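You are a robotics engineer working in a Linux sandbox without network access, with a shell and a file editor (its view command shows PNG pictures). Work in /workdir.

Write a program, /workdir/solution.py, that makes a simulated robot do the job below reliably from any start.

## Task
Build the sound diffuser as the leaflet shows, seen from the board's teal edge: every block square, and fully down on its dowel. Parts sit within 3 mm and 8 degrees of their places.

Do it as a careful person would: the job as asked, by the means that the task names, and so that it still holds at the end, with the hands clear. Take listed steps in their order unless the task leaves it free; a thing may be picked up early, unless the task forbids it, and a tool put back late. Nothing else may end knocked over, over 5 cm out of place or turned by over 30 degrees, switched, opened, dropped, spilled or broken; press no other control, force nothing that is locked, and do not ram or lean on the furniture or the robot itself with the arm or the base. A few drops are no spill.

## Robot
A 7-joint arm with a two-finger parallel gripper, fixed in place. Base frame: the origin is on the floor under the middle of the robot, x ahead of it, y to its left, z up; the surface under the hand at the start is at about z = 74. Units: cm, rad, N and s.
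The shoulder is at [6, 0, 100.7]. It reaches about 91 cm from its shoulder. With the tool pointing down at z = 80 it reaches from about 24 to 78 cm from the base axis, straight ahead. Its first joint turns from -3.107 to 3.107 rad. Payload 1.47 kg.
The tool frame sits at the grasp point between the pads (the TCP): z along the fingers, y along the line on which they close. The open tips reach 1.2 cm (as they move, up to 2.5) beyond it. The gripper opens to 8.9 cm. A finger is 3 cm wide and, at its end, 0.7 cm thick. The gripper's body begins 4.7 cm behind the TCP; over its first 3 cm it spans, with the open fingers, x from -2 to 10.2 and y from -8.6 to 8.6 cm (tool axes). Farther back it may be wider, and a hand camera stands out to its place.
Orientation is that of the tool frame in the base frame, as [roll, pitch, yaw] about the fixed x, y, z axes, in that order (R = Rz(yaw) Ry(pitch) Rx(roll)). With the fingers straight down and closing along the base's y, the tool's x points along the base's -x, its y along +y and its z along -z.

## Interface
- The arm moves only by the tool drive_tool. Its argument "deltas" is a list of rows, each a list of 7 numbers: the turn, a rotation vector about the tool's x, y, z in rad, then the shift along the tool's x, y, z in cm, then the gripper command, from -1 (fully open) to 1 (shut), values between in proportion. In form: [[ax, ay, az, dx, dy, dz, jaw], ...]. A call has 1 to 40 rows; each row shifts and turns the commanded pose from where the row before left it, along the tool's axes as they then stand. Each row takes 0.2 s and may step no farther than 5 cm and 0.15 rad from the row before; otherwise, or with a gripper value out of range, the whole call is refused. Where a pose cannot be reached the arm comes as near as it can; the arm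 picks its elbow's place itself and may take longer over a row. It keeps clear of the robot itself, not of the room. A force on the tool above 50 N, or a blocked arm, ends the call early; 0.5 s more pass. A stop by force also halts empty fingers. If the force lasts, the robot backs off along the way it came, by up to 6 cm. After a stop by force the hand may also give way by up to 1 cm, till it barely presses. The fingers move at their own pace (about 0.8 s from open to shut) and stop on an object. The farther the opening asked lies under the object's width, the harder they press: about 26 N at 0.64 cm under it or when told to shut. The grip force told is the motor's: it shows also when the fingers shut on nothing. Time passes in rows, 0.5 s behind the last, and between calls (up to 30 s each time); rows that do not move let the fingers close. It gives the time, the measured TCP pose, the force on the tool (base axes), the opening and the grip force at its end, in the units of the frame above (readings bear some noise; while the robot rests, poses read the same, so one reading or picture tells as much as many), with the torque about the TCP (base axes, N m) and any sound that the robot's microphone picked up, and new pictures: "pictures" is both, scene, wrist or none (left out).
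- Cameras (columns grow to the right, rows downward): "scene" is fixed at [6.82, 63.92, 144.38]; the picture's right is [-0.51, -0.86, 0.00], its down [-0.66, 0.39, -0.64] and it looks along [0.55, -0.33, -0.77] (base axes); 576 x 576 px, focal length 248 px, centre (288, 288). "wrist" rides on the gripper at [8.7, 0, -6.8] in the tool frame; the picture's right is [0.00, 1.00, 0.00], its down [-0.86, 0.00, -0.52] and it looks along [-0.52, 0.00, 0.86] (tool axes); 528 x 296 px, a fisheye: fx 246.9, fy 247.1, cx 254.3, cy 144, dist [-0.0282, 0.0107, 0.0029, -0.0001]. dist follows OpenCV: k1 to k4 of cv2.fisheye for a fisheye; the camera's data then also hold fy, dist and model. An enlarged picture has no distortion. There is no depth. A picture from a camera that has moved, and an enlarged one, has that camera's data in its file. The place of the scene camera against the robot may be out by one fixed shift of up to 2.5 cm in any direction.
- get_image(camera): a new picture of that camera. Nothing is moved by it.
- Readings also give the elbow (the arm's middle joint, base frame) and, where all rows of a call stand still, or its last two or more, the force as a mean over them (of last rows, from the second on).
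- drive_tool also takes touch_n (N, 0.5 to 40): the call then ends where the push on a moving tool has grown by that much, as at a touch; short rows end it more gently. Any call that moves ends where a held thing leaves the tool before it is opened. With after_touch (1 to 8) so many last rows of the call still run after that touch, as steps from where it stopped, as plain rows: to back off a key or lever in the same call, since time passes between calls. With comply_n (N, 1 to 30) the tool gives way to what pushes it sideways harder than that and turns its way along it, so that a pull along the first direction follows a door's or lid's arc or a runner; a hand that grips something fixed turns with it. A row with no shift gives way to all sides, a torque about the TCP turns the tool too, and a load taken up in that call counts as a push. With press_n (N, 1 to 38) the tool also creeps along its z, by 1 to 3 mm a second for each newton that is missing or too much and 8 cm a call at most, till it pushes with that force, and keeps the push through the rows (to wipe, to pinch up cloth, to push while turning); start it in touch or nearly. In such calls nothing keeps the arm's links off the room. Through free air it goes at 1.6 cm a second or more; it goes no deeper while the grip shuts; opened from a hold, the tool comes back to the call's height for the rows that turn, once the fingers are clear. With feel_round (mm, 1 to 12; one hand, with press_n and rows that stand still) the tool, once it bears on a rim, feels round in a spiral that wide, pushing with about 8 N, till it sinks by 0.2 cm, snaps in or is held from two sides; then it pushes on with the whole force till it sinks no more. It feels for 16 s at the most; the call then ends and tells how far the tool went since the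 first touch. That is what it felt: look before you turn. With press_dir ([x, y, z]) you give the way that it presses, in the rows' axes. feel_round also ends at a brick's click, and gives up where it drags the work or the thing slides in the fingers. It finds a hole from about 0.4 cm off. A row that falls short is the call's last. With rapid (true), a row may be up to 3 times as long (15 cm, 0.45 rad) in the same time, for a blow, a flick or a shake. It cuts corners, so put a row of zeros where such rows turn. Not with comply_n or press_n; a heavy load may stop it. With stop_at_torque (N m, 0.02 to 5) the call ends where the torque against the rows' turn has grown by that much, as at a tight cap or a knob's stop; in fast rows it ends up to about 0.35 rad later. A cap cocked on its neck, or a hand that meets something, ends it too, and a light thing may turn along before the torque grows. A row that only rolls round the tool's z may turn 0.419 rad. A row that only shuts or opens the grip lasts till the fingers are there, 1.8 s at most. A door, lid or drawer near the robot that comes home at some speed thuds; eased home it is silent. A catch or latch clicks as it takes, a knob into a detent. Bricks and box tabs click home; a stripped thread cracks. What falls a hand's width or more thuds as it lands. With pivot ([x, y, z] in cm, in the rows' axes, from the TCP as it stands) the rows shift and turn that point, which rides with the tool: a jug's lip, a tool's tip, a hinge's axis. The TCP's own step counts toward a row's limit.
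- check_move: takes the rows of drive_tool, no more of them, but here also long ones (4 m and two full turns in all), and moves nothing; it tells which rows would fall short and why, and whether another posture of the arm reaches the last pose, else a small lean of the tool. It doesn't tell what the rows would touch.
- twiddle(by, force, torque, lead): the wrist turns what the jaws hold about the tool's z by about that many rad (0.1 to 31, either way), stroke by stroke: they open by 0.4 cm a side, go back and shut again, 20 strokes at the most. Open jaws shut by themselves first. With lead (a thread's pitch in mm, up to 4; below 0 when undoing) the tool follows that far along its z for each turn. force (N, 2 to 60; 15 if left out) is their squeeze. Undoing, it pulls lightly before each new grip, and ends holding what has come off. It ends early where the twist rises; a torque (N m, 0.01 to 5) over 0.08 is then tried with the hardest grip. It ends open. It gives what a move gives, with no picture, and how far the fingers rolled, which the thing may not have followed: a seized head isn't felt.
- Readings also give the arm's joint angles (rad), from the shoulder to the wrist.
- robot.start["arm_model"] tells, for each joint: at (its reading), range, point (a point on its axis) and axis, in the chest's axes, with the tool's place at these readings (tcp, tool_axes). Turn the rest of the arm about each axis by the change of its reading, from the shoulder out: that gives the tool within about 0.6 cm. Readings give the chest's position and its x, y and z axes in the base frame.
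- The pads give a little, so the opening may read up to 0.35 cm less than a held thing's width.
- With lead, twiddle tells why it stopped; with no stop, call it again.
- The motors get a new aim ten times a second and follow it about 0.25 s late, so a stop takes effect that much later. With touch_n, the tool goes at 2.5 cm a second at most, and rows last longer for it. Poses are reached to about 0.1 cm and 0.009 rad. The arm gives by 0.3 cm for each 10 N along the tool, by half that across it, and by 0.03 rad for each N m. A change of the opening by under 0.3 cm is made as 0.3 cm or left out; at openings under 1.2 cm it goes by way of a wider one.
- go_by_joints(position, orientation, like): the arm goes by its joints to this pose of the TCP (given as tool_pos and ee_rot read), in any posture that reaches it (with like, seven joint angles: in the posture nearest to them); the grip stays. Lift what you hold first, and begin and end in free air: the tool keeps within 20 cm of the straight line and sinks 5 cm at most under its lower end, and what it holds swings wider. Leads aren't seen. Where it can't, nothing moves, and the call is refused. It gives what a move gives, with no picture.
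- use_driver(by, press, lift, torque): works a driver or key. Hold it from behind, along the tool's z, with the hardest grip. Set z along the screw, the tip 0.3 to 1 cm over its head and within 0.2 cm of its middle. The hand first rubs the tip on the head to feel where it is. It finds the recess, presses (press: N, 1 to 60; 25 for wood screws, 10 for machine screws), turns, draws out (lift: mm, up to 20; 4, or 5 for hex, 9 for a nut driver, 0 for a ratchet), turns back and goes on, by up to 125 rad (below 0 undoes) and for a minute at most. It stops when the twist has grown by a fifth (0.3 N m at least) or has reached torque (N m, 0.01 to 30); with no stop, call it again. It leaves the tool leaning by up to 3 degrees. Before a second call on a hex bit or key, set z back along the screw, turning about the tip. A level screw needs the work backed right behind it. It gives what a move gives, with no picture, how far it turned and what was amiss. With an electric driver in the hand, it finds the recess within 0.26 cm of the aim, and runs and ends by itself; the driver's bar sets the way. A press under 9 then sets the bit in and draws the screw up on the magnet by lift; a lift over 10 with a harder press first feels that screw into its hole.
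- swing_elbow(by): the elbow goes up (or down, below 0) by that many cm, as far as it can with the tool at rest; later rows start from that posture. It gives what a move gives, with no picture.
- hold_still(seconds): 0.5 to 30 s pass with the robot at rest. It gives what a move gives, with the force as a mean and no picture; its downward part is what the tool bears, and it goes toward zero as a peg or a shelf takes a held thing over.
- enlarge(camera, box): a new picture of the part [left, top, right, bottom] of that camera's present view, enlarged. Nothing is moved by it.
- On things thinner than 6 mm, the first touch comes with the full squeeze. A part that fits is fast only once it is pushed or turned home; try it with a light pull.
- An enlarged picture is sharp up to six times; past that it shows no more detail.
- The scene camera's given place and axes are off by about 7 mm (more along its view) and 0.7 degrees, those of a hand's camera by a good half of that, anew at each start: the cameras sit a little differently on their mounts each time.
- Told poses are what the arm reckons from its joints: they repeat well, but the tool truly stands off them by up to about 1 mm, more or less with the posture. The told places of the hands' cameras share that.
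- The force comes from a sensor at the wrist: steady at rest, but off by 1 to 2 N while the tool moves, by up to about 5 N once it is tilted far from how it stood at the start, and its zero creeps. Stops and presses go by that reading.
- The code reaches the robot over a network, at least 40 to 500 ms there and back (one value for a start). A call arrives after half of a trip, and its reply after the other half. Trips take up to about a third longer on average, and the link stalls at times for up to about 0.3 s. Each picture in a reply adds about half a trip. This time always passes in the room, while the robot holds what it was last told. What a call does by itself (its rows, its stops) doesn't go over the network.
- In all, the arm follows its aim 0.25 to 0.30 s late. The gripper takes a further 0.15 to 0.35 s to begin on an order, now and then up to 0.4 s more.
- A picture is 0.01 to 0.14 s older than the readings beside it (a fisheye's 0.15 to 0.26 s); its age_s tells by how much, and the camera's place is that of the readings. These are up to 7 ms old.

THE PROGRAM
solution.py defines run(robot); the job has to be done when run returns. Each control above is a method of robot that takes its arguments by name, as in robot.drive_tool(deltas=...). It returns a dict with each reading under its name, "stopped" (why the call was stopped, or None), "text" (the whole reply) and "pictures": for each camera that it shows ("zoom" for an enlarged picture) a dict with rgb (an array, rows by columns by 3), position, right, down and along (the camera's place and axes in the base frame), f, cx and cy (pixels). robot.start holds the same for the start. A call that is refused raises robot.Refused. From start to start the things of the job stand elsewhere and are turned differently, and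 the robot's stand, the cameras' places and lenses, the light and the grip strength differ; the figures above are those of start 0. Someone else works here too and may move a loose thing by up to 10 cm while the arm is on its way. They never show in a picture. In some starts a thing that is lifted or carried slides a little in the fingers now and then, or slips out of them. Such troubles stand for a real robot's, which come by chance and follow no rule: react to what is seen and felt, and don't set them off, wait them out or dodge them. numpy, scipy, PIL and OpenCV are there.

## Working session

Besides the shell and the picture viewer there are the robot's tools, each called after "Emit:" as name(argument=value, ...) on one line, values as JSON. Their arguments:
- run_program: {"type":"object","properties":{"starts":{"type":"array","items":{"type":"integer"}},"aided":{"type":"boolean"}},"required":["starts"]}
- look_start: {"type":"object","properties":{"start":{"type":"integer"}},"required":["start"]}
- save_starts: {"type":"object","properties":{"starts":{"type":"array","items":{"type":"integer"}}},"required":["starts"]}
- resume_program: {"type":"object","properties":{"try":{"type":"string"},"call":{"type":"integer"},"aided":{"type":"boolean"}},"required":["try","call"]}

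Start 0 reads:
time: 0.0
tool_pos: [18.0, 32.54, 105.71]
ee_rot: [3.141, 0.0, -3.14]
contact_force: [0.1, 0.0, 0.0]
torque: [0.0, 0.02, 0.0]
width: 8.89
gripper_force: 0.1
joint angles: [1.236, -0.45, -0.016, 2.215, -0.007, 1.377, -1.92]
elbow: [3.41, -7.6, 129.41]
chest position: [-0.01, 0.0, 100.69]
chest axes: [[1.0, 0.0004, 0.0], [-0.0004, 1.0, 0.0], [0.0, 0.0, 1.0]]
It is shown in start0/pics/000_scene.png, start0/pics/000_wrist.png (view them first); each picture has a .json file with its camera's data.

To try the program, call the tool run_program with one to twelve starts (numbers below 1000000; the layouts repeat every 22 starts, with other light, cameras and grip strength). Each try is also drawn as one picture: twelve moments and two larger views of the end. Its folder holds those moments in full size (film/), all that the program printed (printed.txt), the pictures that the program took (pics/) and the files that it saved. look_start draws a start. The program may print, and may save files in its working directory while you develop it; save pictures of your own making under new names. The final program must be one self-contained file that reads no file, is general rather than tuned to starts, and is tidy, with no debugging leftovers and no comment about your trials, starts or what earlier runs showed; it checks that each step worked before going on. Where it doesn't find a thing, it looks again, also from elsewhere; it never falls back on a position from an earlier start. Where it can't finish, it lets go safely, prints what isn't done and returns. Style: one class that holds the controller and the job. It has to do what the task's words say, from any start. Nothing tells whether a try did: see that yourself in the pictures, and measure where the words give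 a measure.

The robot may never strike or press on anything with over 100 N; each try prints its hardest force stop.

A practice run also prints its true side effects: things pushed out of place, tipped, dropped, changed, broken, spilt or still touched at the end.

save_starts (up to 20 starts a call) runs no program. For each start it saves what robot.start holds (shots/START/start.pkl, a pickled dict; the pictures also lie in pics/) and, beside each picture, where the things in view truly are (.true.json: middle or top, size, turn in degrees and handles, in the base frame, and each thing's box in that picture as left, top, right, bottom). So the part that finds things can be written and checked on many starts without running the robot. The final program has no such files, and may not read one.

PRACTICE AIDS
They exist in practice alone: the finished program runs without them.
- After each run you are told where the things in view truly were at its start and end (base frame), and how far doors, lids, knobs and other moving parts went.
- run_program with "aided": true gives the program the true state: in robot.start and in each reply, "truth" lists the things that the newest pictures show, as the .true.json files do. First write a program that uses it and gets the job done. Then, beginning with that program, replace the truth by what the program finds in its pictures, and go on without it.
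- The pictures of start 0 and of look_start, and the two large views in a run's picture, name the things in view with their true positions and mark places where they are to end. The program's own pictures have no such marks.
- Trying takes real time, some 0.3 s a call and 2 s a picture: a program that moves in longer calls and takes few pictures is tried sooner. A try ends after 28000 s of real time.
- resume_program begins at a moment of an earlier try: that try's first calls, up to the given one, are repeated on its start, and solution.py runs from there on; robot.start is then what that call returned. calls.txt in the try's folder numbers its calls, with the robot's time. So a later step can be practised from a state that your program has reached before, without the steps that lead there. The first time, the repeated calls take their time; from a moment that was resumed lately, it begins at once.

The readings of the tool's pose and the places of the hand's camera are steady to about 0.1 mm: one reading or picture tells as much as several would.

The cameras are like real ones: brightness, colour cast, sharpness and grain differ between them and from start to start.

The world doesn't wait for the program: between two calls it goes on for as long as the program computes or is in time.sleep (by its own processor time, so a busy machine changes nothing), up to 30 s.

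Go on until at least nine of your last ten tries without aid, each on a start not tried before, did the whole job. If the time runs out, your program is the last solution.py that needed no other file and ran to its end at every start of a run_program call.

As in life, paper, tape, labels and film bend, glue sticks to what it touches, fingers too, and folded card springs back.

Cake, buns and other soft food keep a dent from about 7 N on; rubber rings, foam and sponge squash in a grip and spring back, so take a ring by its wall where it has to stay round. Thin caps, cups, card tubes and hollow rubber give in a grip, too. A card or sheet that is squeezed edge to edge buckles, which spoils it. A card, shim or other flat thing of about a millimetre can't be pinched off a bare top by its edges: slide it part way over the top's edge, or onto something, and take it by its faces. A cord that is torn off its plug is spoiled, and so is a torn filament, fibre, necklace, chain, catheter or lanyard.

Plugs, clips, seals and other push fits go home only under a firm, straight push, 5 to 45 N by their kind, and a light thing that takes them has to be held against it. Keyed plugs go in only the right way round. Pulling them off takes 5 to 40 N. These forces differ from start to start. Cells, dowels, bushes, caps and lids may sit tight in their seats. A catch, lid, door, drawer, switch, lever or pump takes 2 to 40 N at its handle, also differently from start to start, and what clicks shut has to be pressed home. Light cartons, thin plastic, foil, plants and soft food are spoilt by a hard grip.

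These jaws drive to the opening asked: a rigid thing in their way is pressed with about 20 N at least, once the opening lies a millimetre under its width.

```bash
cd /workdir; ls -laR . | head -50; cat start0/pics/*.json; nproc; python3 -V
```

```text
.:
total 16
drwxr-xr-x  4 agent agent 4096 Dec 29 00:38 .
drwxr-xr-x 22 root  root  4096 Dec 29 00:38 ..
drwxr-xr-x  2 agent agent 4096 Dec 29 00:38 pics
drwxr-xr-x  3 agent agent 4096 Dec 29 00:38 start0

./pics:
total 8
drwxr-xr-x 2 agent agent 4096 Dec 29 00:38 .
drwxr-xr-x 4 agent agent 4096 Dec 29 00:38 ..

./start0:
total 12
drwxr-xr-x 3 agent agent 4096 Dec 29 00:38 .
drwxr-xr-x 4 agent agent 4096 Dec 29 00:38 ..
drwxr-xr-x 2 agent agent 4096 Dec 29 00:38 pics

./start0/pics:
total 736
drwxr-xr-x 2 agent agent   4096 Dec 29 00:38 .
drwxr-xr-x 3 agent agent   4096 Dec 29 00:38 ..
-rw-r--r-- 1 agent agent    196 Jan  1  1970 000_scene.json
-rw-r--r-- 1 agent agent 498522 Jan  1  1970 000_scene.png
-rw-r--r-- 1 agent agent    268 Jan  1  1970 000_wrist.json
-rw-r--r-- 1 agent agent 237184 Jan  1  1970 000_wrist.png
{"position": [6.82, 63.92, 144.38], "right": [-0.5111, -0.8595, 0.0], "down": [-0.6616, 0.3934, -0.6384], "along": [0.5487, -0.3263, -0.7697], "f": 247.6, "cx": 288.0, "cy": 288.0, "age_s": 0.088}{"position": [9.27, 32.48, 112.5], "right": [-0.0019, 1.0, -0.0004], "down": [0.8559, 0.0018, 0.5171], "along": [0.5171, 0.0007, -0.8559], "f": 246.9, "cx": 254.3, "cy": 144.0, "fy": 247.1, "dist": [-0.0282, 0.0107, 0.0029, -0.0001], "model": "fisheye", "age_s": 0.18}2
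Python 3.13.15
```

View /workdir/start0/pics/000_scene.png

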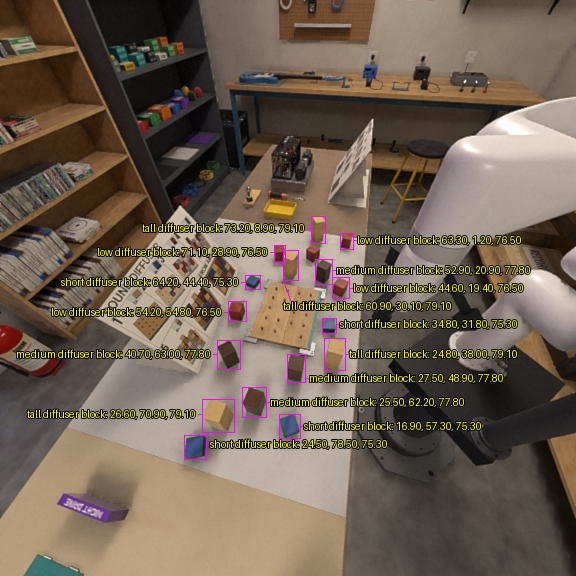

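View /workdir/start0/pics/000_wrist.png

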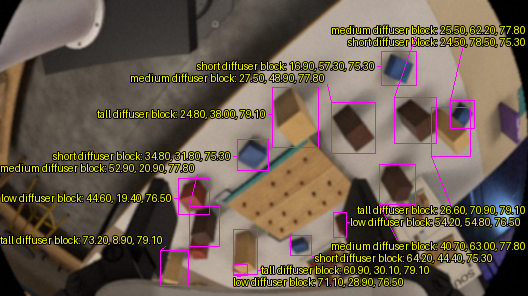

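Emit:
save_starts(starts=[0,1,2,3,4,5,6,7,8,9,10,11])

```text
shots/0: start.pkl, pics/000_scene.true.json, pics/000_wrist.true.json
shots/1: start.pkl, pics/000_scene.true.json, pics/000_wrist.true.json
shots/2: start.pkl, pics/000_scene.true.json, pics/000_wrist.true.json
shots/3: start.pkl, pics/000_scene.true.json, pics/000_wrist.true.json
shots/4: start.pkl, pics/000_scene.true.json, pics/000_wrist.true.json
shots/5: start.pkl, pics/000_scene.true.json, pics/000_wrist.true.json
shots/6: start.pkl, pics/000_scene.true.json, pics/000_wrist.true.json
shots/7: start.pkl, pics/000_scene.true.json, pics/000_wrist.true.json
shots/8: start.pkl, pics/000_scene.true.json, pics/000_wrist.true.json
shots/9: start.pkl, pics/000_scene.true.json, pics/000_wrist.true.json
shots/10: start.pkl, pics/000_scene.true.json, pics/000_wrist.true.json
shots/11: start.pkl, pics/000_scene.true.json, pics/000_wrist.true.json
```

Emit:
save_starts(starts=[12,13,14,15,16,17,18,19,20,21,22,23])

```text
shots/12: start.pkl, pics/000_scene.true.json, pics/000_wrist.true.json
shots/13: start.pkl, pics/000_scene.true.json, pics/000_wrist.true.json
shots/14: start.pkl, pics/000_scene.true.json, pics/000_wrist.true.json
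shots/15: start.pkl, pics/000_scene.true.json, pics/000_wrist.true.json
shots/16: start.pkl, pics/000_scene.true.json, pics/000_wrist.true.json
shots/17: start.pkl, pics/000_scene.true.json, pics/000_wrist.true.json
shots/18: start.pkl, pics/000_scene.true.json, pics/000_wrist.true.json
shots/19: start.pkl, pics/000_scene.true.json, pics/000_wrist.true.json
shots/20: start.pkl, pics/000_scene.true.json, pics/000_wrist.true.json
shots/21: start.pkl, pics/000_scene.true.json, pics/000_wrist.true.json
shots/22: start.pkl, pics/000_scene.true.json, pics/000_wrist.true.json
shots/23: start.pkl, pics/000_scene.true.json, pics/000_wrist.true.json
```

```bash
cd /workdir; ls -R shots/0; cat shots/0/pics/000_scene.true.json; echo; python3 -c "
import pickle
d=pickle.load(open('shots/0/start.pkl','rb'))
for k,v in d.items():
    if k=='pictures':
        for c,p in v.items(): print(c,{a:(b if a!='rgb' else b.shape) for a,b in p.items()})
    else: print(k,v)
"
```

```text
shots/0:
pics
start.pkl

shots/0/pics:
000_scene.json
000_scene.png
000_scene.true.json
000_wrist.json
000_wrist.png
000_wrist.true.json
{"time_s": 0.0, "things": [{"name": "medium diffuser block", "centre": [27.5, 48.9, 77.8], "size": [4.0, 4.0, 7.6], "yaw": 46.0, "tilt": 0, "foot_top_z": [74.0, 81.6], "box": [287, 354, 305, 382]}, {"name": "short diffuser block", "centre": [24.5, 78.5, 75.3], "size": [4.0, 4.0, 2.5], "yaw": -23.0, "tilt": 0, "foot_top_z": [74.0, 76.5], "box": [184, 435, 206, 459]}, {"name": "tall diffuser block", "centre": [26.6, 70.9, 79.1], "size": [4.0, 4.0, 10.2], "yaw": 45.0, "tilt": 0, "foot_top_z": [74.0, 84.2], "box": [202, 399, 234, 432]}, {"name": "low diffuser block", "centre": [63.3, 1.2, 76.5], "size": [4.0, 4.0, 5.1], "yaw": -136.0, "tilt": 0, "foot_top_z": [74.0, 79.1], "box":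 [340, 233, 353, 249]}, {"name": "medium diffuser block", "centre": [40.7, 63.0, 77.8], "size": [4.0, 4.0, 7.6], "yaw": -89.0, "tilt": 0, "foot_top_z": [74.0, 81.6], "box": [217, 340, 240, 369]}, {"name": "low diffuser block", "centre": [71.1, 28.9, 76.5], "size": [4.0, 4.0, 5.1], "yaw": 151.0, "tilt": 0, "foot_top_z": [74.0, 79.1], "box": [274, 245, 285, 262]}, {"name": "tall diffuser block", "centre": [73.2, 8.9, 79.1], "size": [4.0, 4.0, 10.2], "yaw": 167.0, "tilt": 0, "foot_top_z": [74.0, 84.2], "box": [311, 216, 325, 243]}, {"name": "medium diffuser block", "centre": [52.9, 20.9, 77.8], "size": [4.0, 4.0, 7.6], "yaw": 22.0, "tilt": 0, "foot_top_z": [74.0, 81.6], "box": [315, 259, 332, 284]}, {"name": "short diffuser block", "centre": [64.2, 44.4, 75.3], "size": [4.0, 4.0, 2.5], "yaw": 122.0, "tilt": 0, "foot_top_z": [74.0, 76.5], "box": [245, 275, 260, 289]}, {"name": "medium diffuser block", "centre": [25.5, 62.2, 77.8], "size": [4.0, 4.0, 7.6], "yaw": 130.0, "tilt": 0, "foot_top_z": [74.0, 81.6], "box": [242, 387, 266, 417]}, {"name": "low diffuser block", "centre": [44.6, 19.4, 76.5], "size": [4.0, 4.0, 5.1], "yaw": -67.0, "tilt": 0, "foot_top_z": [74.0, 79.1], "box": [332, 277, 349, 298]}, {"name": "short diffuser block", "centre": [34.8, 31.8, 75.3], "size": [4.0, 4.0, 2.5], "yaw": 145.0, "tilt": 0, "foot_top_z": [74.0, 76.5], "box": [322, 318, 336, 333]}, {"name": "tall diffuser block", "centre": [60.9, 30.1, 79.1], "size": [4.0, 4.0, 10.2], "yaw": 29.0, "tilt": 0, "foot_top_z": [74.0, 84.2], "box": [283, 250, 298, 280]}, {"name": "tall diffuser block", "centre": [24.8, 38.0, 79.1], "size": [4.0, 4.0, 10.2], "yaw": 132.0, "tilt": 0, "foot_top_z": [74.0, 84.2], "box": [324, 338, 345, 370]}, {"name": "low diffuser block", "centre": [54.2, 54.8, 76.5], "size": [4.0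, 4.0, 5.1], "yaw": -131.0, "tilt": 0, "foot_top_z": [74.0, 79.1], "box": [228, 301, 246, 321]}, {"name": "short diffuser block", "centre": [16.9, 57.3, 75.3], "size": [4.0, 4.0, 2.5], "yaw": 167.0, "tilt": 0, "foot_top_z": [74.0, 76.5], "box": [279, 414, 300, 438]}]}
stopped None
text time: 0.0
tool_pos: [18.0, 32.54, 105.71]
ee_rot: [3.141, 0.0, -3.14]
contact_force: [0.1, 0.0, 0.0]
torque: [0.0, 0.02, 0.0]
width: 8.89
gripper_force: 0.1
joint angles: [1.236, -0.45, -0.016, 2.215, -0.007, 1.377, -1.92]
elbow: [3.41, -7.6, 129.41]
chest position: [-0.01, 0.0, 100.69]
chest axes: [[1.0, 0.0004, 0.0], [-0.0004, 1.0, 0.0], [0.0, 0.0, 1.0]]
time 0.0
tool_pos [18.0, 32.54, 105.71]
ee_rot [3.141, 0.0, -3.14]
contact_force [0.1, 0.0, 0.0]
torque [0.0, 0.02, 0.0]
width 8.89
gripper_force 0.1
joint angles [1.236, -0.45, -0.016, 2.215, -0.007, 1.377, -1.92]
elbow [3.41, -7.6, 129.41]
chest position [-0.01, 0.0, 100.69]
chest axes [[1.0, 0.0004, 0.0], [-0.0004, 1.0, 0.0], [0.0, 0.0, 1.0]]
scene {'position': array([  6.82,  63.92, 144.38]), 'right': array([-0.5111, -0.8595,  0.    ]), 'down': array([-0.6616,  0.3934, -0.6384]), 'along': array([ 0.5487, -0.3263, -0.7697]), 'f': 247.6, 'cx': 288.0, 'cy': 288.0, 'age_s': 0.088, 'rgb': (576, 576, 3)}
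wrist {'position': array([  9.27,  32.48, 112.5 ]), 'right': array([-1.9e-03,  1.0e+00, -4.0e-04]), 'down': array([0.8559, 0.0018, 0.5171]), 'along': array([ 5.171e-01,  7.000e-04, -8.559e-01]), 'f': 246.9, 'cx': 254.3, 'cy': 144.0, 'fy': 247.1, 'dist': array([-0.0282,  0.0107,  0.0029, -0.0001]), 'model': 'fisheye', 'age_s': 0.18, 'rgb': (296, 528, 3)}
arm_model {'at': [1.23622, -0.45029, -0.01518, 2.2143, -0.00681, 1.37689, -1.91916], 'range': [[-3.05433, 3.05433], [-2.02458, 2.05949], [-3.05433, 3.05433], [-0.05236, 3.15905], [-3.05433, 3.05433], [-1.65806, 3.10669], [-3.05433, 3.05433]], 'point': [[6.0, 0.0, 0.0], [6.0, 0.0, 0.0], [1.81, -12.05, 26.38], [3.44, -7.61, 28.66], [15.42, 25.38, 29.7], [15.42, 25.38, 29.7], [18.01, 32.54, 20.0]], 'axis': [[0.0, 0.0, 1.0], [-0.9446, 0.3284, 0.0], [-0.1429, -0.4111, 0.9003], [-0.94, 0.3413, 0.0066], [0.3337, 0.9229, -0.192], [-0.9404, 0.34, 0.0], [0.0003, 0.0006, -1.0]], 'slides': [False, False, False, False, False, False, False], 'tcp': [18.02, 32.55, 5.02], 'tool_axes': [[-1.0, -0.0015, -0.0003], [-0.0015, 1.0, 0.0006], [0.0003, 0.0006, -1.0]]}
```

```bash
cd /workdir; mkdir -p tmp; cat > m1.py <<'E'
import pickle,numpy as np,cv2,json
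ims=[];ws=[]
for s in range(24):
    d=pickle.load(open(f'shots/{s}/start.pkl','rb'))
    ims.append(d['pictures']['scene']['rgb']); ws.append(d['pictures']['wrist']['rgb'])
    t=json.load(open(f'shots/{s}/pics/000_scene.true.json'))
    names={}
    for x in t['things']: names[x['name']]=names.get(x['name'],0)+1
    print(s,d['tool_pos'],d['ee_rot'],d['chest position'],d['pictures']['scene']['position'],d['pictures']['scene']['f'],ims[-1].shape,names, t['things'][0]['foot_top_z'][0])
for k in range(4):
    a=np.vstack([np.hstack(ims[k*6+r*3:k*6+r*3+3]) for r in range(2)])
    cv2.imwrite(f'tmp/sc{k}.png',a[...,::-1])
cv2.imwrite('tmp/s0.png',cv2.resize(ims[0][190:480,80:380,::-1],None,fx=4,fy=4,interpolation=cv2.INTER_CUBIC))
E
python3 m1.py
```

```text
0 [18.0, 32.54, 105.71] [3.141, 0.0, -3.14] [-0.01, 0.0, 100.69] [  6.82  63.92 144.38] 247.6 (576, 576, 3) {'medium diffuser block': 4, 'short diffuser block': 4, 'tall diffuser block': 4, 'low diffuser block': 4} 74.0
1 [43.39, 31.11, 103.26] [3.141, 0.0, -3.141] [0.01, -0.0, 100.72] [  5.49  50.44 127.69] 193.0 (576, 576, 3) {'medium diffuser block': 4, 'short diffuser block': 4, 'tall diffuser block': 4, 'low diffuser block': 4} 74.0
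2 [3.91, 35.43, 105.04] [3.141, 0.0, -3.14] [-0.01, 0.02, 100.7] [  6.03  49.2  127.89] 221.2 (576, 576, 3) {'medium diffuser block': 4, 'short diffuser block': 4, 'tall diffuser block': 4, 'low diffuser block': 4} 74.0
3 [40.47, 34.85, 104.15] [3.141, 0.0, -3.141] [-0.01, 0.0, 100.7] [  6.84  48.37 128.7 ] 285.9 (576, 576, 3) {'medium diffuser block': 4, 'short diffuser block': 4, 'tall diffuser block': 4, 'low diffuser block': 4} 74.0
4 [7.46, 38.11, 102.36] [3.141, 0.0, -3.141] [-0.0, 0.0, 100.69] [  5.89  63.77 127.98] 222.3 (576, 576, 3) {'medium diffuser block': 4, 'short diffuser block': 4, 'tall diffuser block': 4, 'low diffuser block': 4} 74.0
5 [28.5, 31.23, 103.19] [-3.141, 0.0, 3.141] [-0.02, -0.02, 100.71] [ 40.06  49.51 143.66] 267.3 (576, 576, 3) {'medium diffuser block': 4, 'short diffuser block': 4, 'tall diffuser block': 4, 'low diffuser block': 4} 74.0
6 [26.28, 26.64, 99.19] [-3.141, 0.0, -3.14] [-0.0, -0.0, 100.69] [ 39.84  63.42 128.02] 233.6 (576, 576, 3) {'medium diffuser block': 4, 'short diffuser block': 4, 'tall diffuser block': 4, 'low diffuser block': 4} 74.0
7 [43.9, -3.07, 107.4] [3.142, 0.0, -3.141] [0.01, -0.0, 100.71] [ 23.47 -63.01 128.72] 231.8 (576, 576, 3) {'medium diffuser block': 4, 'short diffuser block': 4, 'tall diffuser block': 4, 'low diffuser block': 4} 74.0
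8 [45.46, 8.85, 102.63] [3.141, 0.002, -3.14] [-0.0, 0.0, 100.69] [  7.11  63.72 128.72] 280.4 (576, 576, 3) {'medium diffuser block': 4, 'short diffuser block': 4, 'tall diffuser block': 4, 'low diffuser block': 4} 74.0
9 [40.0, 35.4, 108.69] [3.14, -0.002, 3.14] [0.01, 0.01, 100.69] [  5.91  63.71 144.01] 222.7 (576, 576, 3) {'medium diffuser block': 4, 'short diffuser block': 4, 'tall diffuser block': 4, 'low diffuser block': 4} 74.0
10 [45.27, 9.66, 100.2] [3.142, 0.0, -3.141] [-0.01, 0.01, 100.7] [ 22.26 -62.16 129.23] 218.2 (576, 576, 3) {'medium diffuser block': 4, 'short diffuser block': 4, 'tall diffuser block': 4, 'low diffuser block': 4} 74.0
11 [29.62, 43.18, 107.09] [-3.141, -0.001, -3.141] [0.01, 0.01, 100.69] [ 39.53  63.38 128.08] 242.5 (576, 576, 3) {'medium diffuser block': 4, 'short diffuser block': 4, 'tall diffuser block': 4, 'low diffuser block': 4} 74.0
12 [46.52, 4.13, 106.67] [-3.142, 0.0, -3.141] [-0.01, 0.0, 100.71] [  7.13  64.59 144.43] 193.0 (576, 576, 3) {'medium diffuser block': 4, 'short diffuser block': 4, 'tall diffuser block': 4, 'low diffuser block': 4} 74.0
13 [43.86, -14.06, 105.05] [3.142, 0.002, 3.141] [-0.01, -0.01, 100.71] [  6.8   49.04 144.32] 215.8 (576, 576, 3) {'medium diffuser block': 4, 'short diffuser block': 4, 'tall diffuser block': 4, 'low diffuser block': 4} 74.0
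14 [37.5, 36.02, 102.55] [-3.139, 0.0, -3.14] [-0.01, -0.0, 100.69] [ 21.95 -62.28 129.04] 215.6 (576, 576, 3) {'medium diffuser block': 4, 'short diffuser block': 4, 'tall diffuser block': 4, 'low diffuser block': 4} 74.0
15 [35.31, 29.53, 100.28] [-3.141, 0.0, -3.14] [0.0, -0.0, 100.69] [ 39.71  63.71 127.89] 201.5 (576, 576, 3) {'medium diffuser block': 4, 'short diffuser block': 4, 'tall diffuser block': 4, 'low diffuser block': 4} 74.0
16 [36.08, 0.46, 108.42] [-3.141, 0.002, 3.14] [0.0, -0.0, 100.71] [ 41.14  48.23 144.36] 270.4 (576, 576, 3) {'medium diffuser block': 4, 'short diffuser block': 4, 'tall diffuser block': 4, 'low diffuser block': 4} 74.0
17 [34.98, 32.44, 104.17] [-3.141, 0.0, 3.141] [0.02, -0.0, 100.69] [ 39.63  64.04 143.78] 266.5 (576, 576, 3) {'medium diffuser block': 4, 'short diffuser block': 4, 'tall diffuser block': 4, 'low diffuser block': 4} 74.0
18 [45.07, 10.55, 100.26] [3.142, 0.0, -3.142] [0.01, -0.01, 100.71] [  6.6   64.12 144.16] 291.2 (576, 576, 3) {'medium diffuser block': 4, 'short diffuser block': 4, 'tall diffuser block': 4, 'low diffuser block': 4} 74.0
19 [26.17, 24.61, 103.31] [3.141, 0.0, -3.14] [-0.01, -0.0, 100.69] [ 40.18  64.03 143.77] 258.9 (576, 576, 3) {'medium diffuser block': 4, 'short diffuser block': 4, 'tall diffuser block': 4, 'low diffuser block': 4} 74.0
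20 [39.14, 0.95, 108.2] [-3.142, 0.0, -3.142] [-0.01, -0.0, 100.69] [ 22.63  48.87 143.88] 193.0 (576, 576, 3) {'medium diffuser block': 4, 'short diffuser block': 4, 'tall diffuser block': 4, 'low diffuser block': 4} 74.0
21 [2.0, 46.69, 102.78] [-3.142, 0.0, -3.141] [-0.0, 0.01, 100.69] [  5.65  63.91 143.87] 263.6 (576, 576, 3) {'medium diffuser block': 4, 'short diffuser block': 4, 'tall diffuser block': 4, 'low diffuser block': 4} 74.0
22 [26.7, 28.94, 106.02] [3.142, -0.001, -3.142] [-0.01, 0.01, 100.7] [ 40.07  49.77 143.63] 236.1 (576, 576, 3) {'medium diffuser block': 4, 'short diffuser block': 4, 'tall diffuser block': 4, 'low diffuser block': 4} 74.0
23 [29.32, 26.85, 103.53] [-3.14, 0.0, -3.14] [0.02, 0.01, 100.71] [  6.39  64.56 143.95] 193.0 (576, 576, 3) {'medium diffuser block': 4, 'short diffuser block': 4, 'tall diffuser block': 4, 'low diffuser block': 4} 74.0
```

View /workdir/tmp/s0.png

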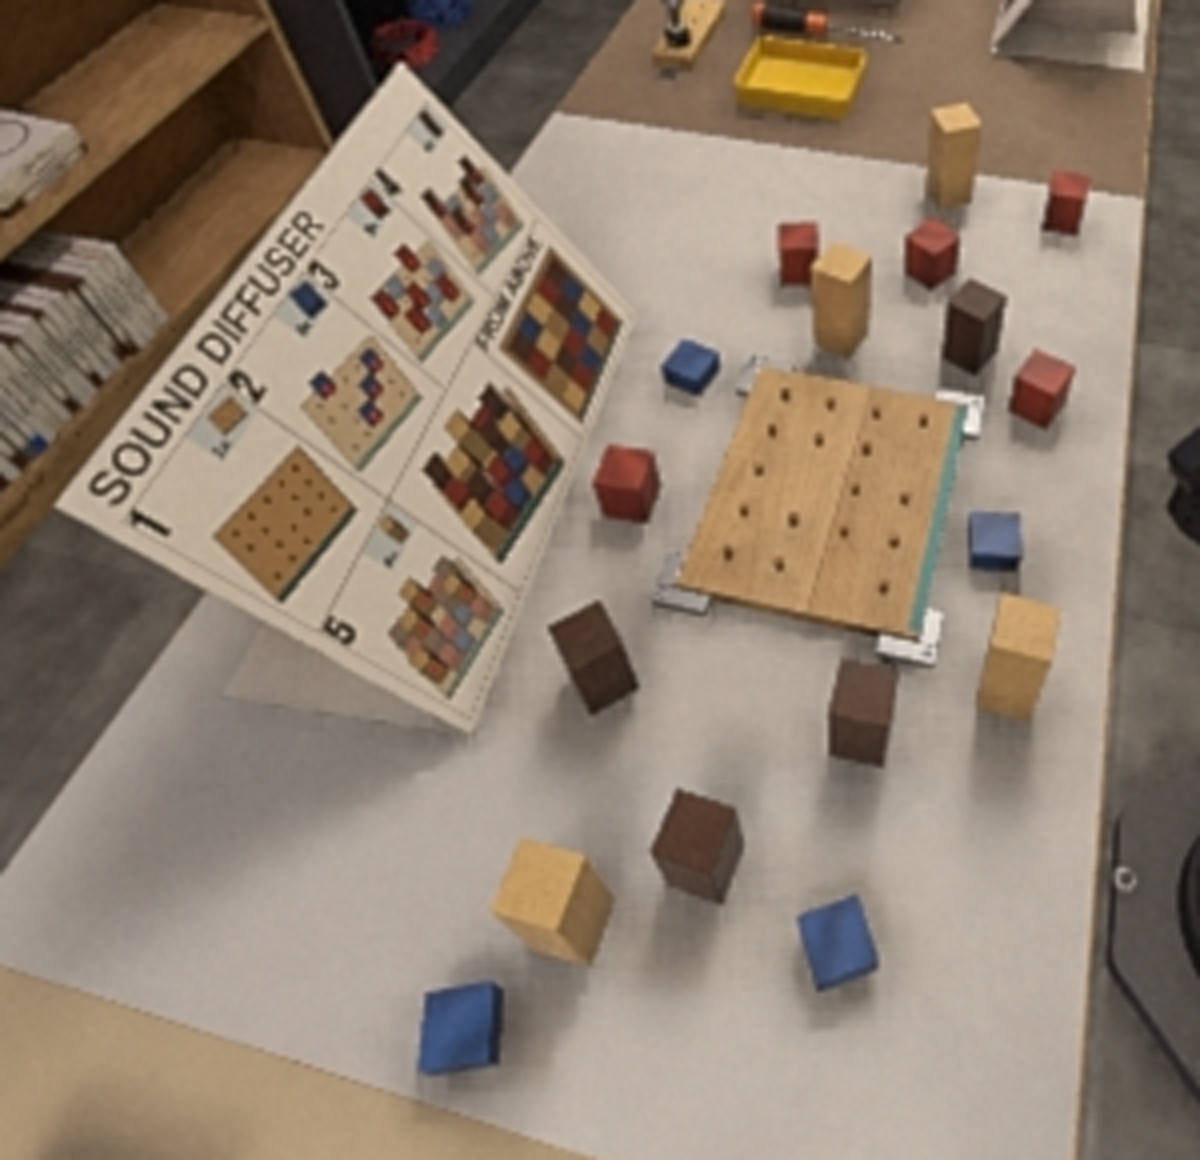

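View /workdir/tmp/sc0.png

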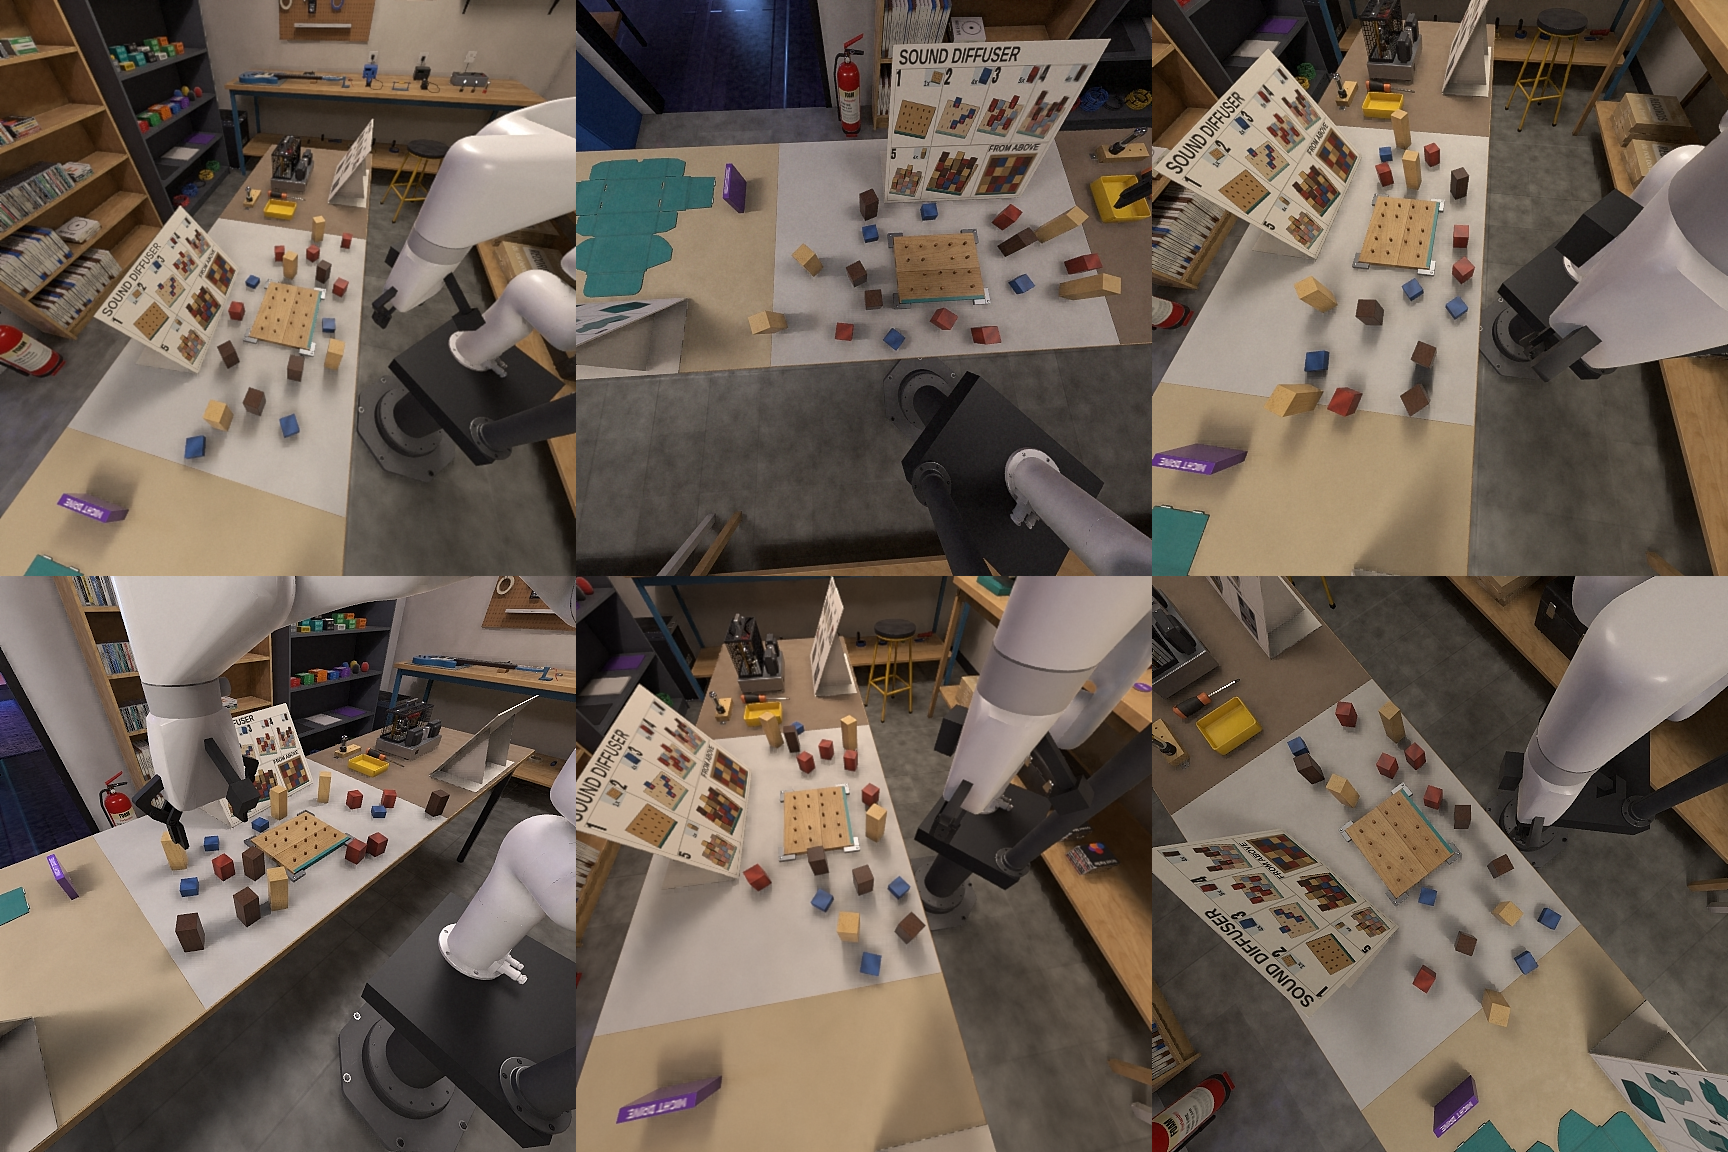

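View /workdir/tmp/sc1.png

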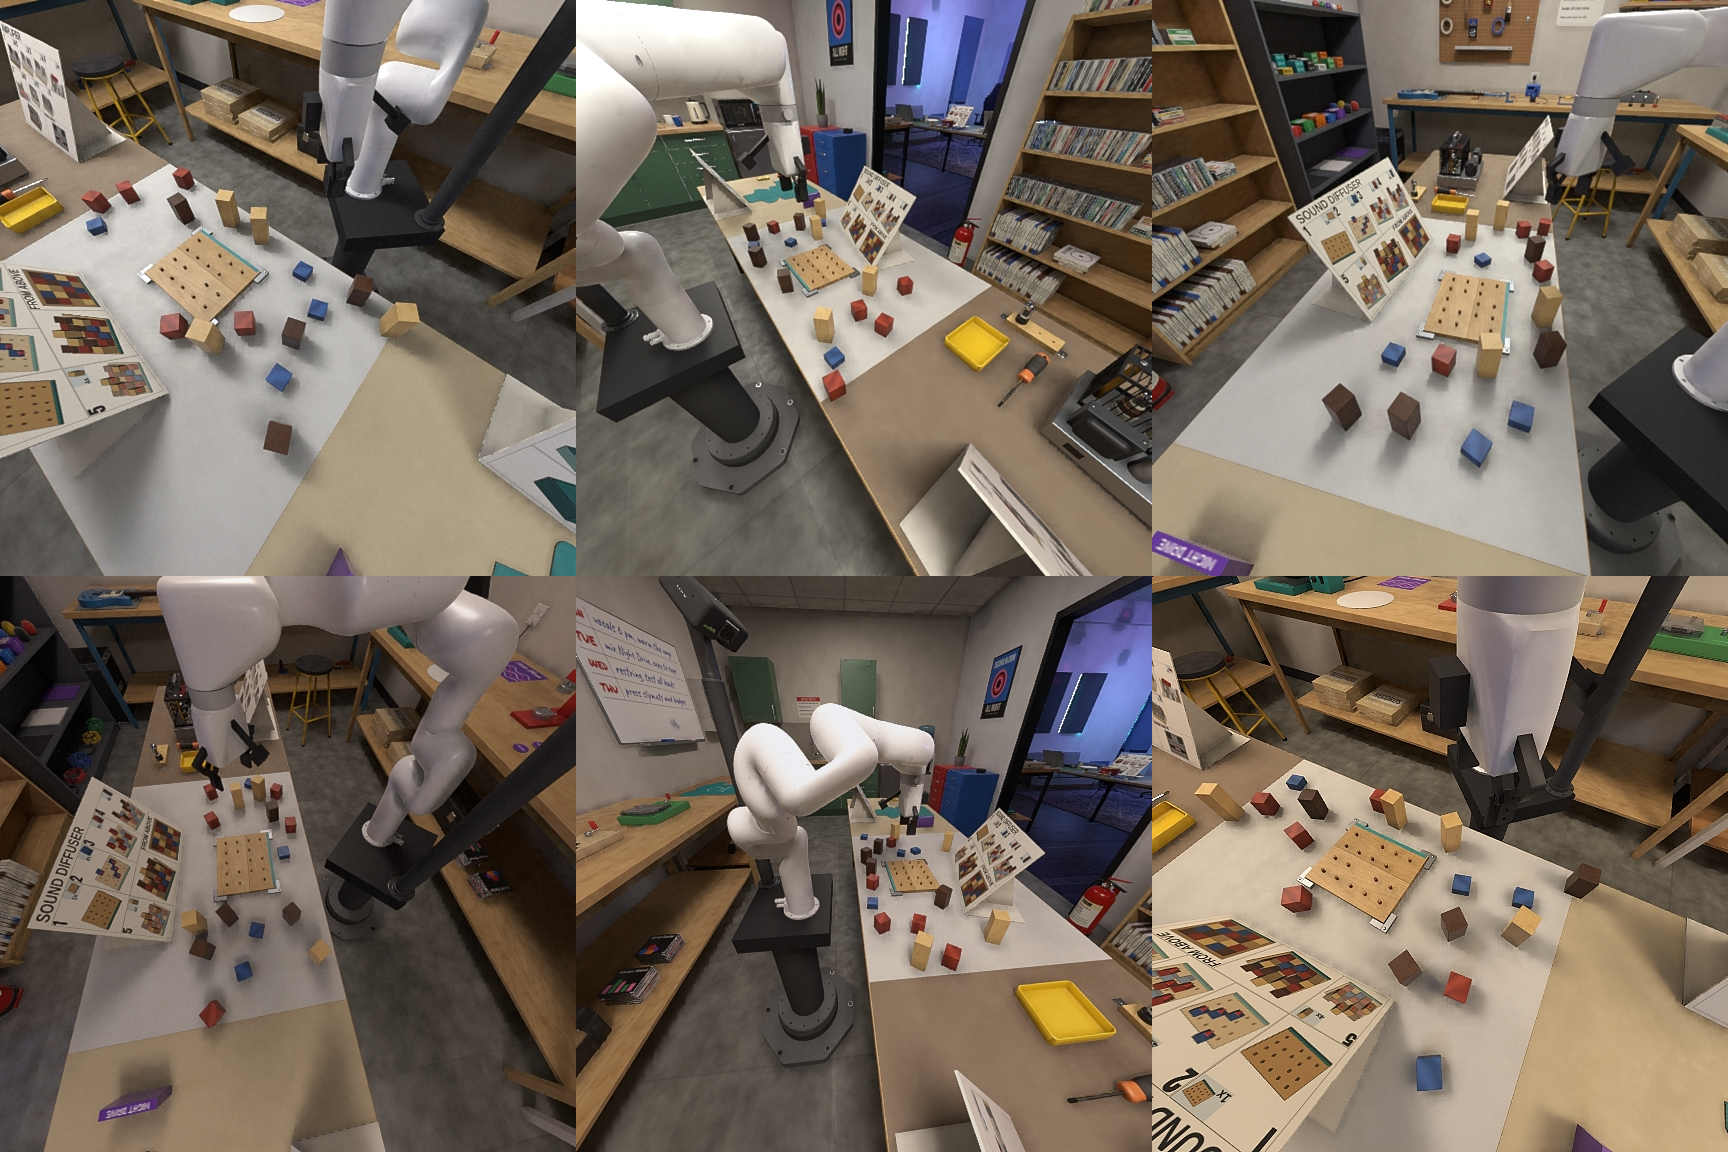

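View /workdir/tmp/sc2.png

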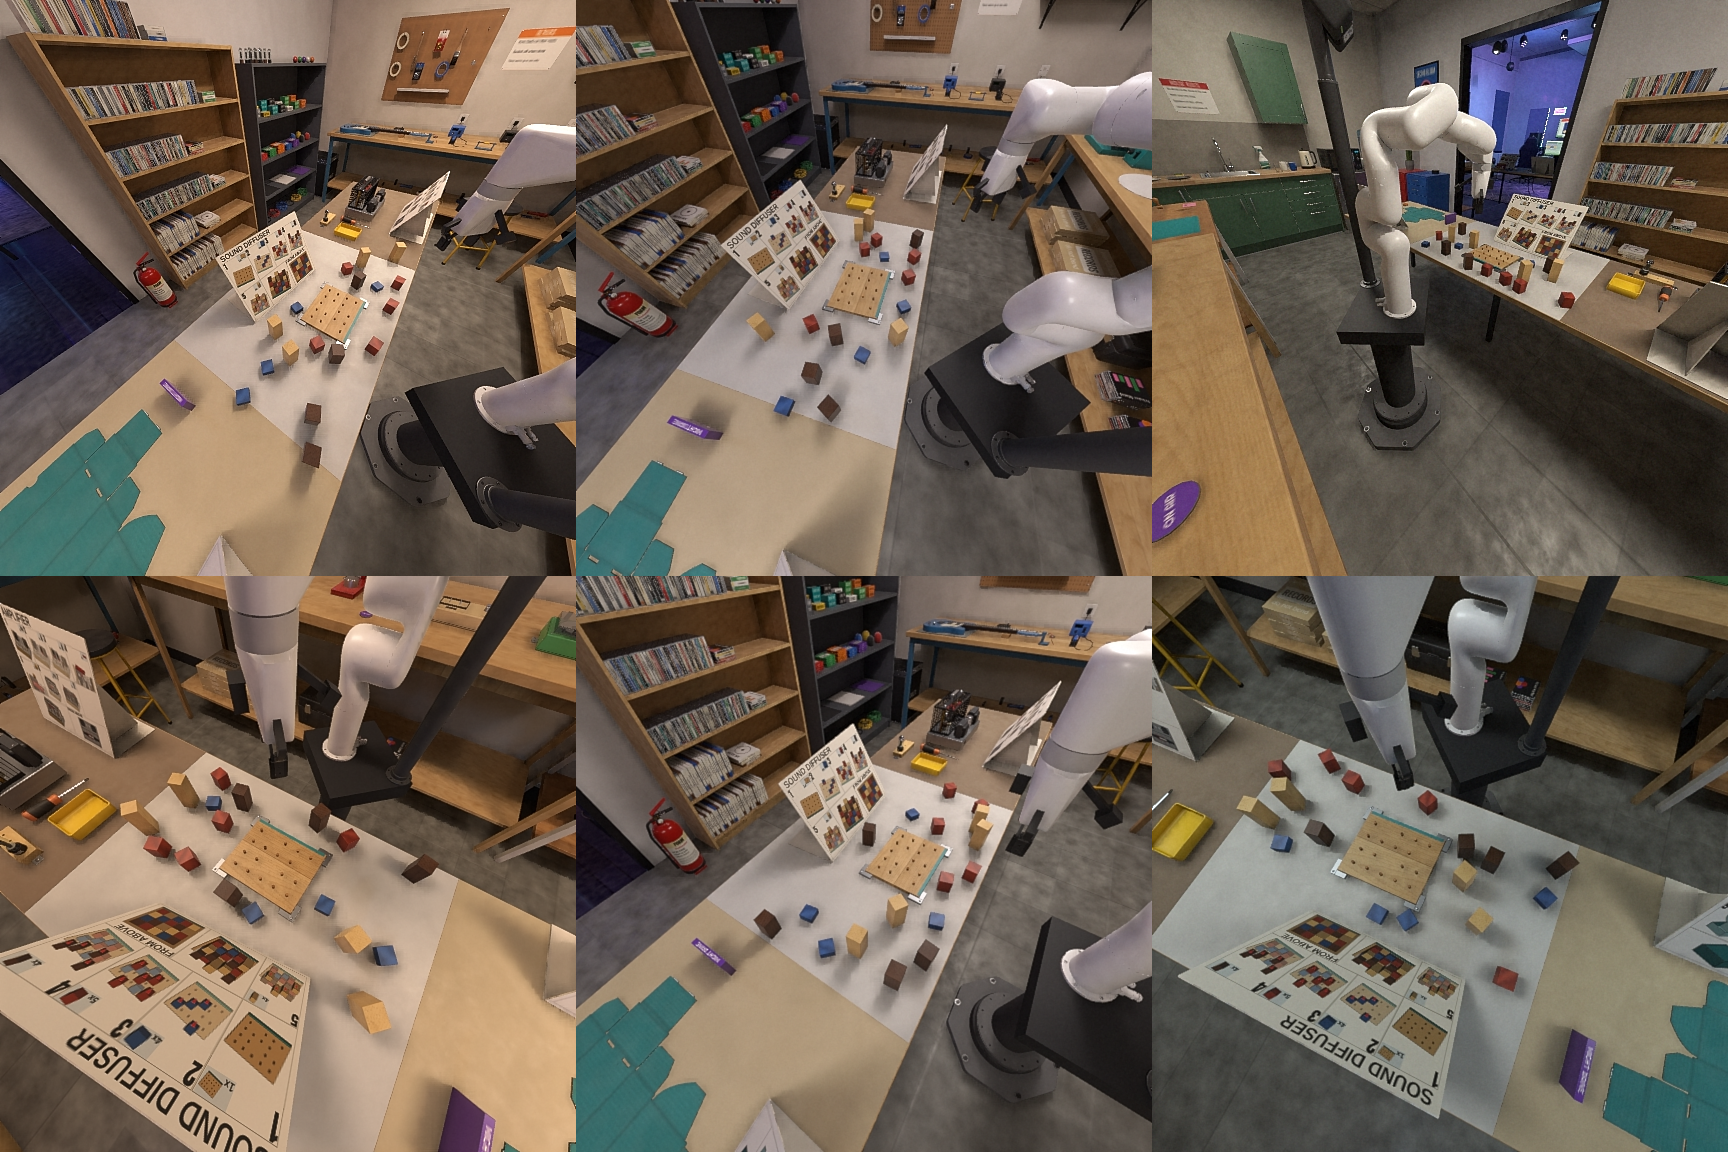

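View /workdir/tmp/sc3.png

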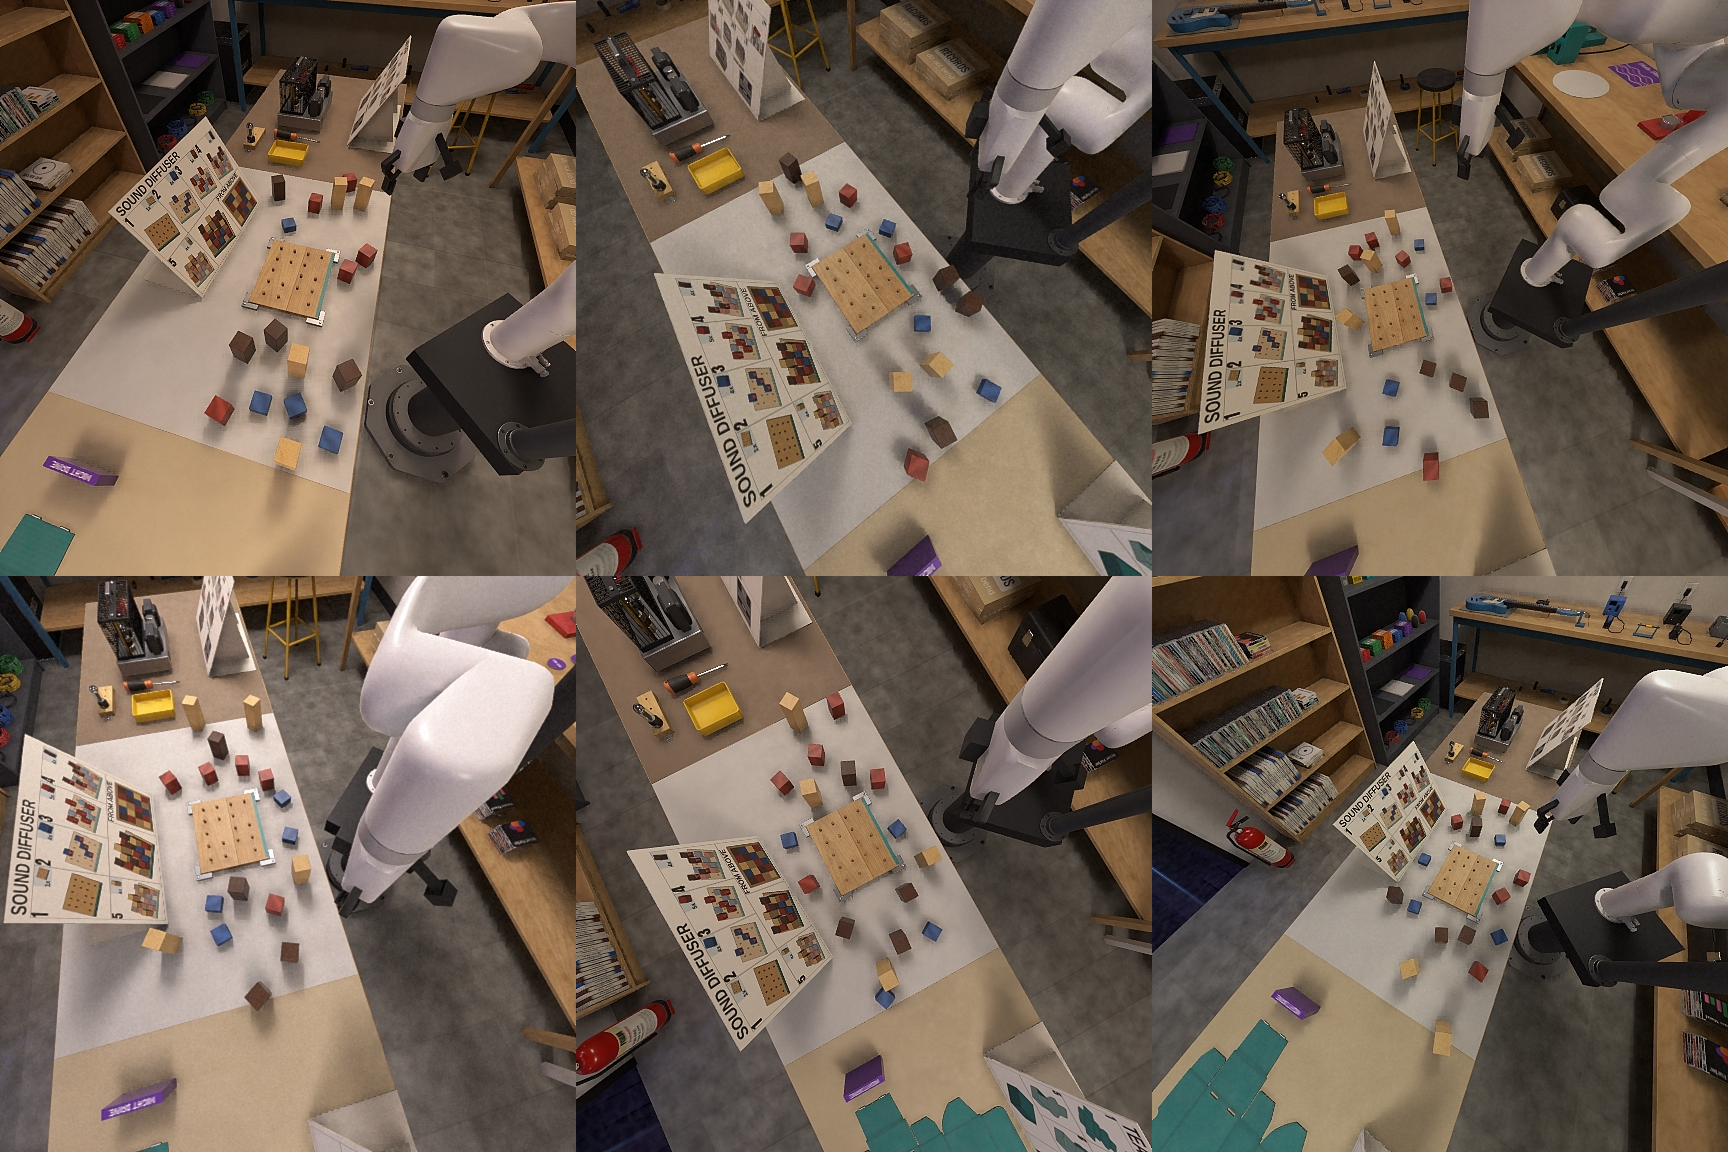

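```bash
cd /workdir; cat > solution.py <<'E'
import numpy as np
def run(robot):
    r=robot.enlarge(camera='scene',box=[295,30,545,210]); print(r['text']); print({k:(v if k!='rgb' else v.shape) for k,v in r['pictures']['zoom'].items()})
    for b in ([380,130,480,210],[300,130,400,210],[350,60,450,140],[430,55,530,140],[305,220,420,320]):
        r=robot.enlarge(camera='scene',box=b);print({k:(v if k!='rgb' else v.shape) for k,v in r['pictures']['zoom'].items()})
    r=robot.enlarge(camera='wrist',box=[164,44,364,244]);print({k:(v if k!='rgb' else v.shape) for k,v in r['pictures']['zoom'].items()})
    r=robot.enlarge(camera='wrist',box=[0,0,528,296]);print({k:(v if k!='rgb' else v.shape) for k,v in r['pictures']['zoom'].items()})
    print(r.keys(), r['time'] if 'time' in r else None)
    print(robot.start.get('truth'))
    print([a for a in dir(robot) if not a.startswith('_')])
E
```

```text
(no output)
```

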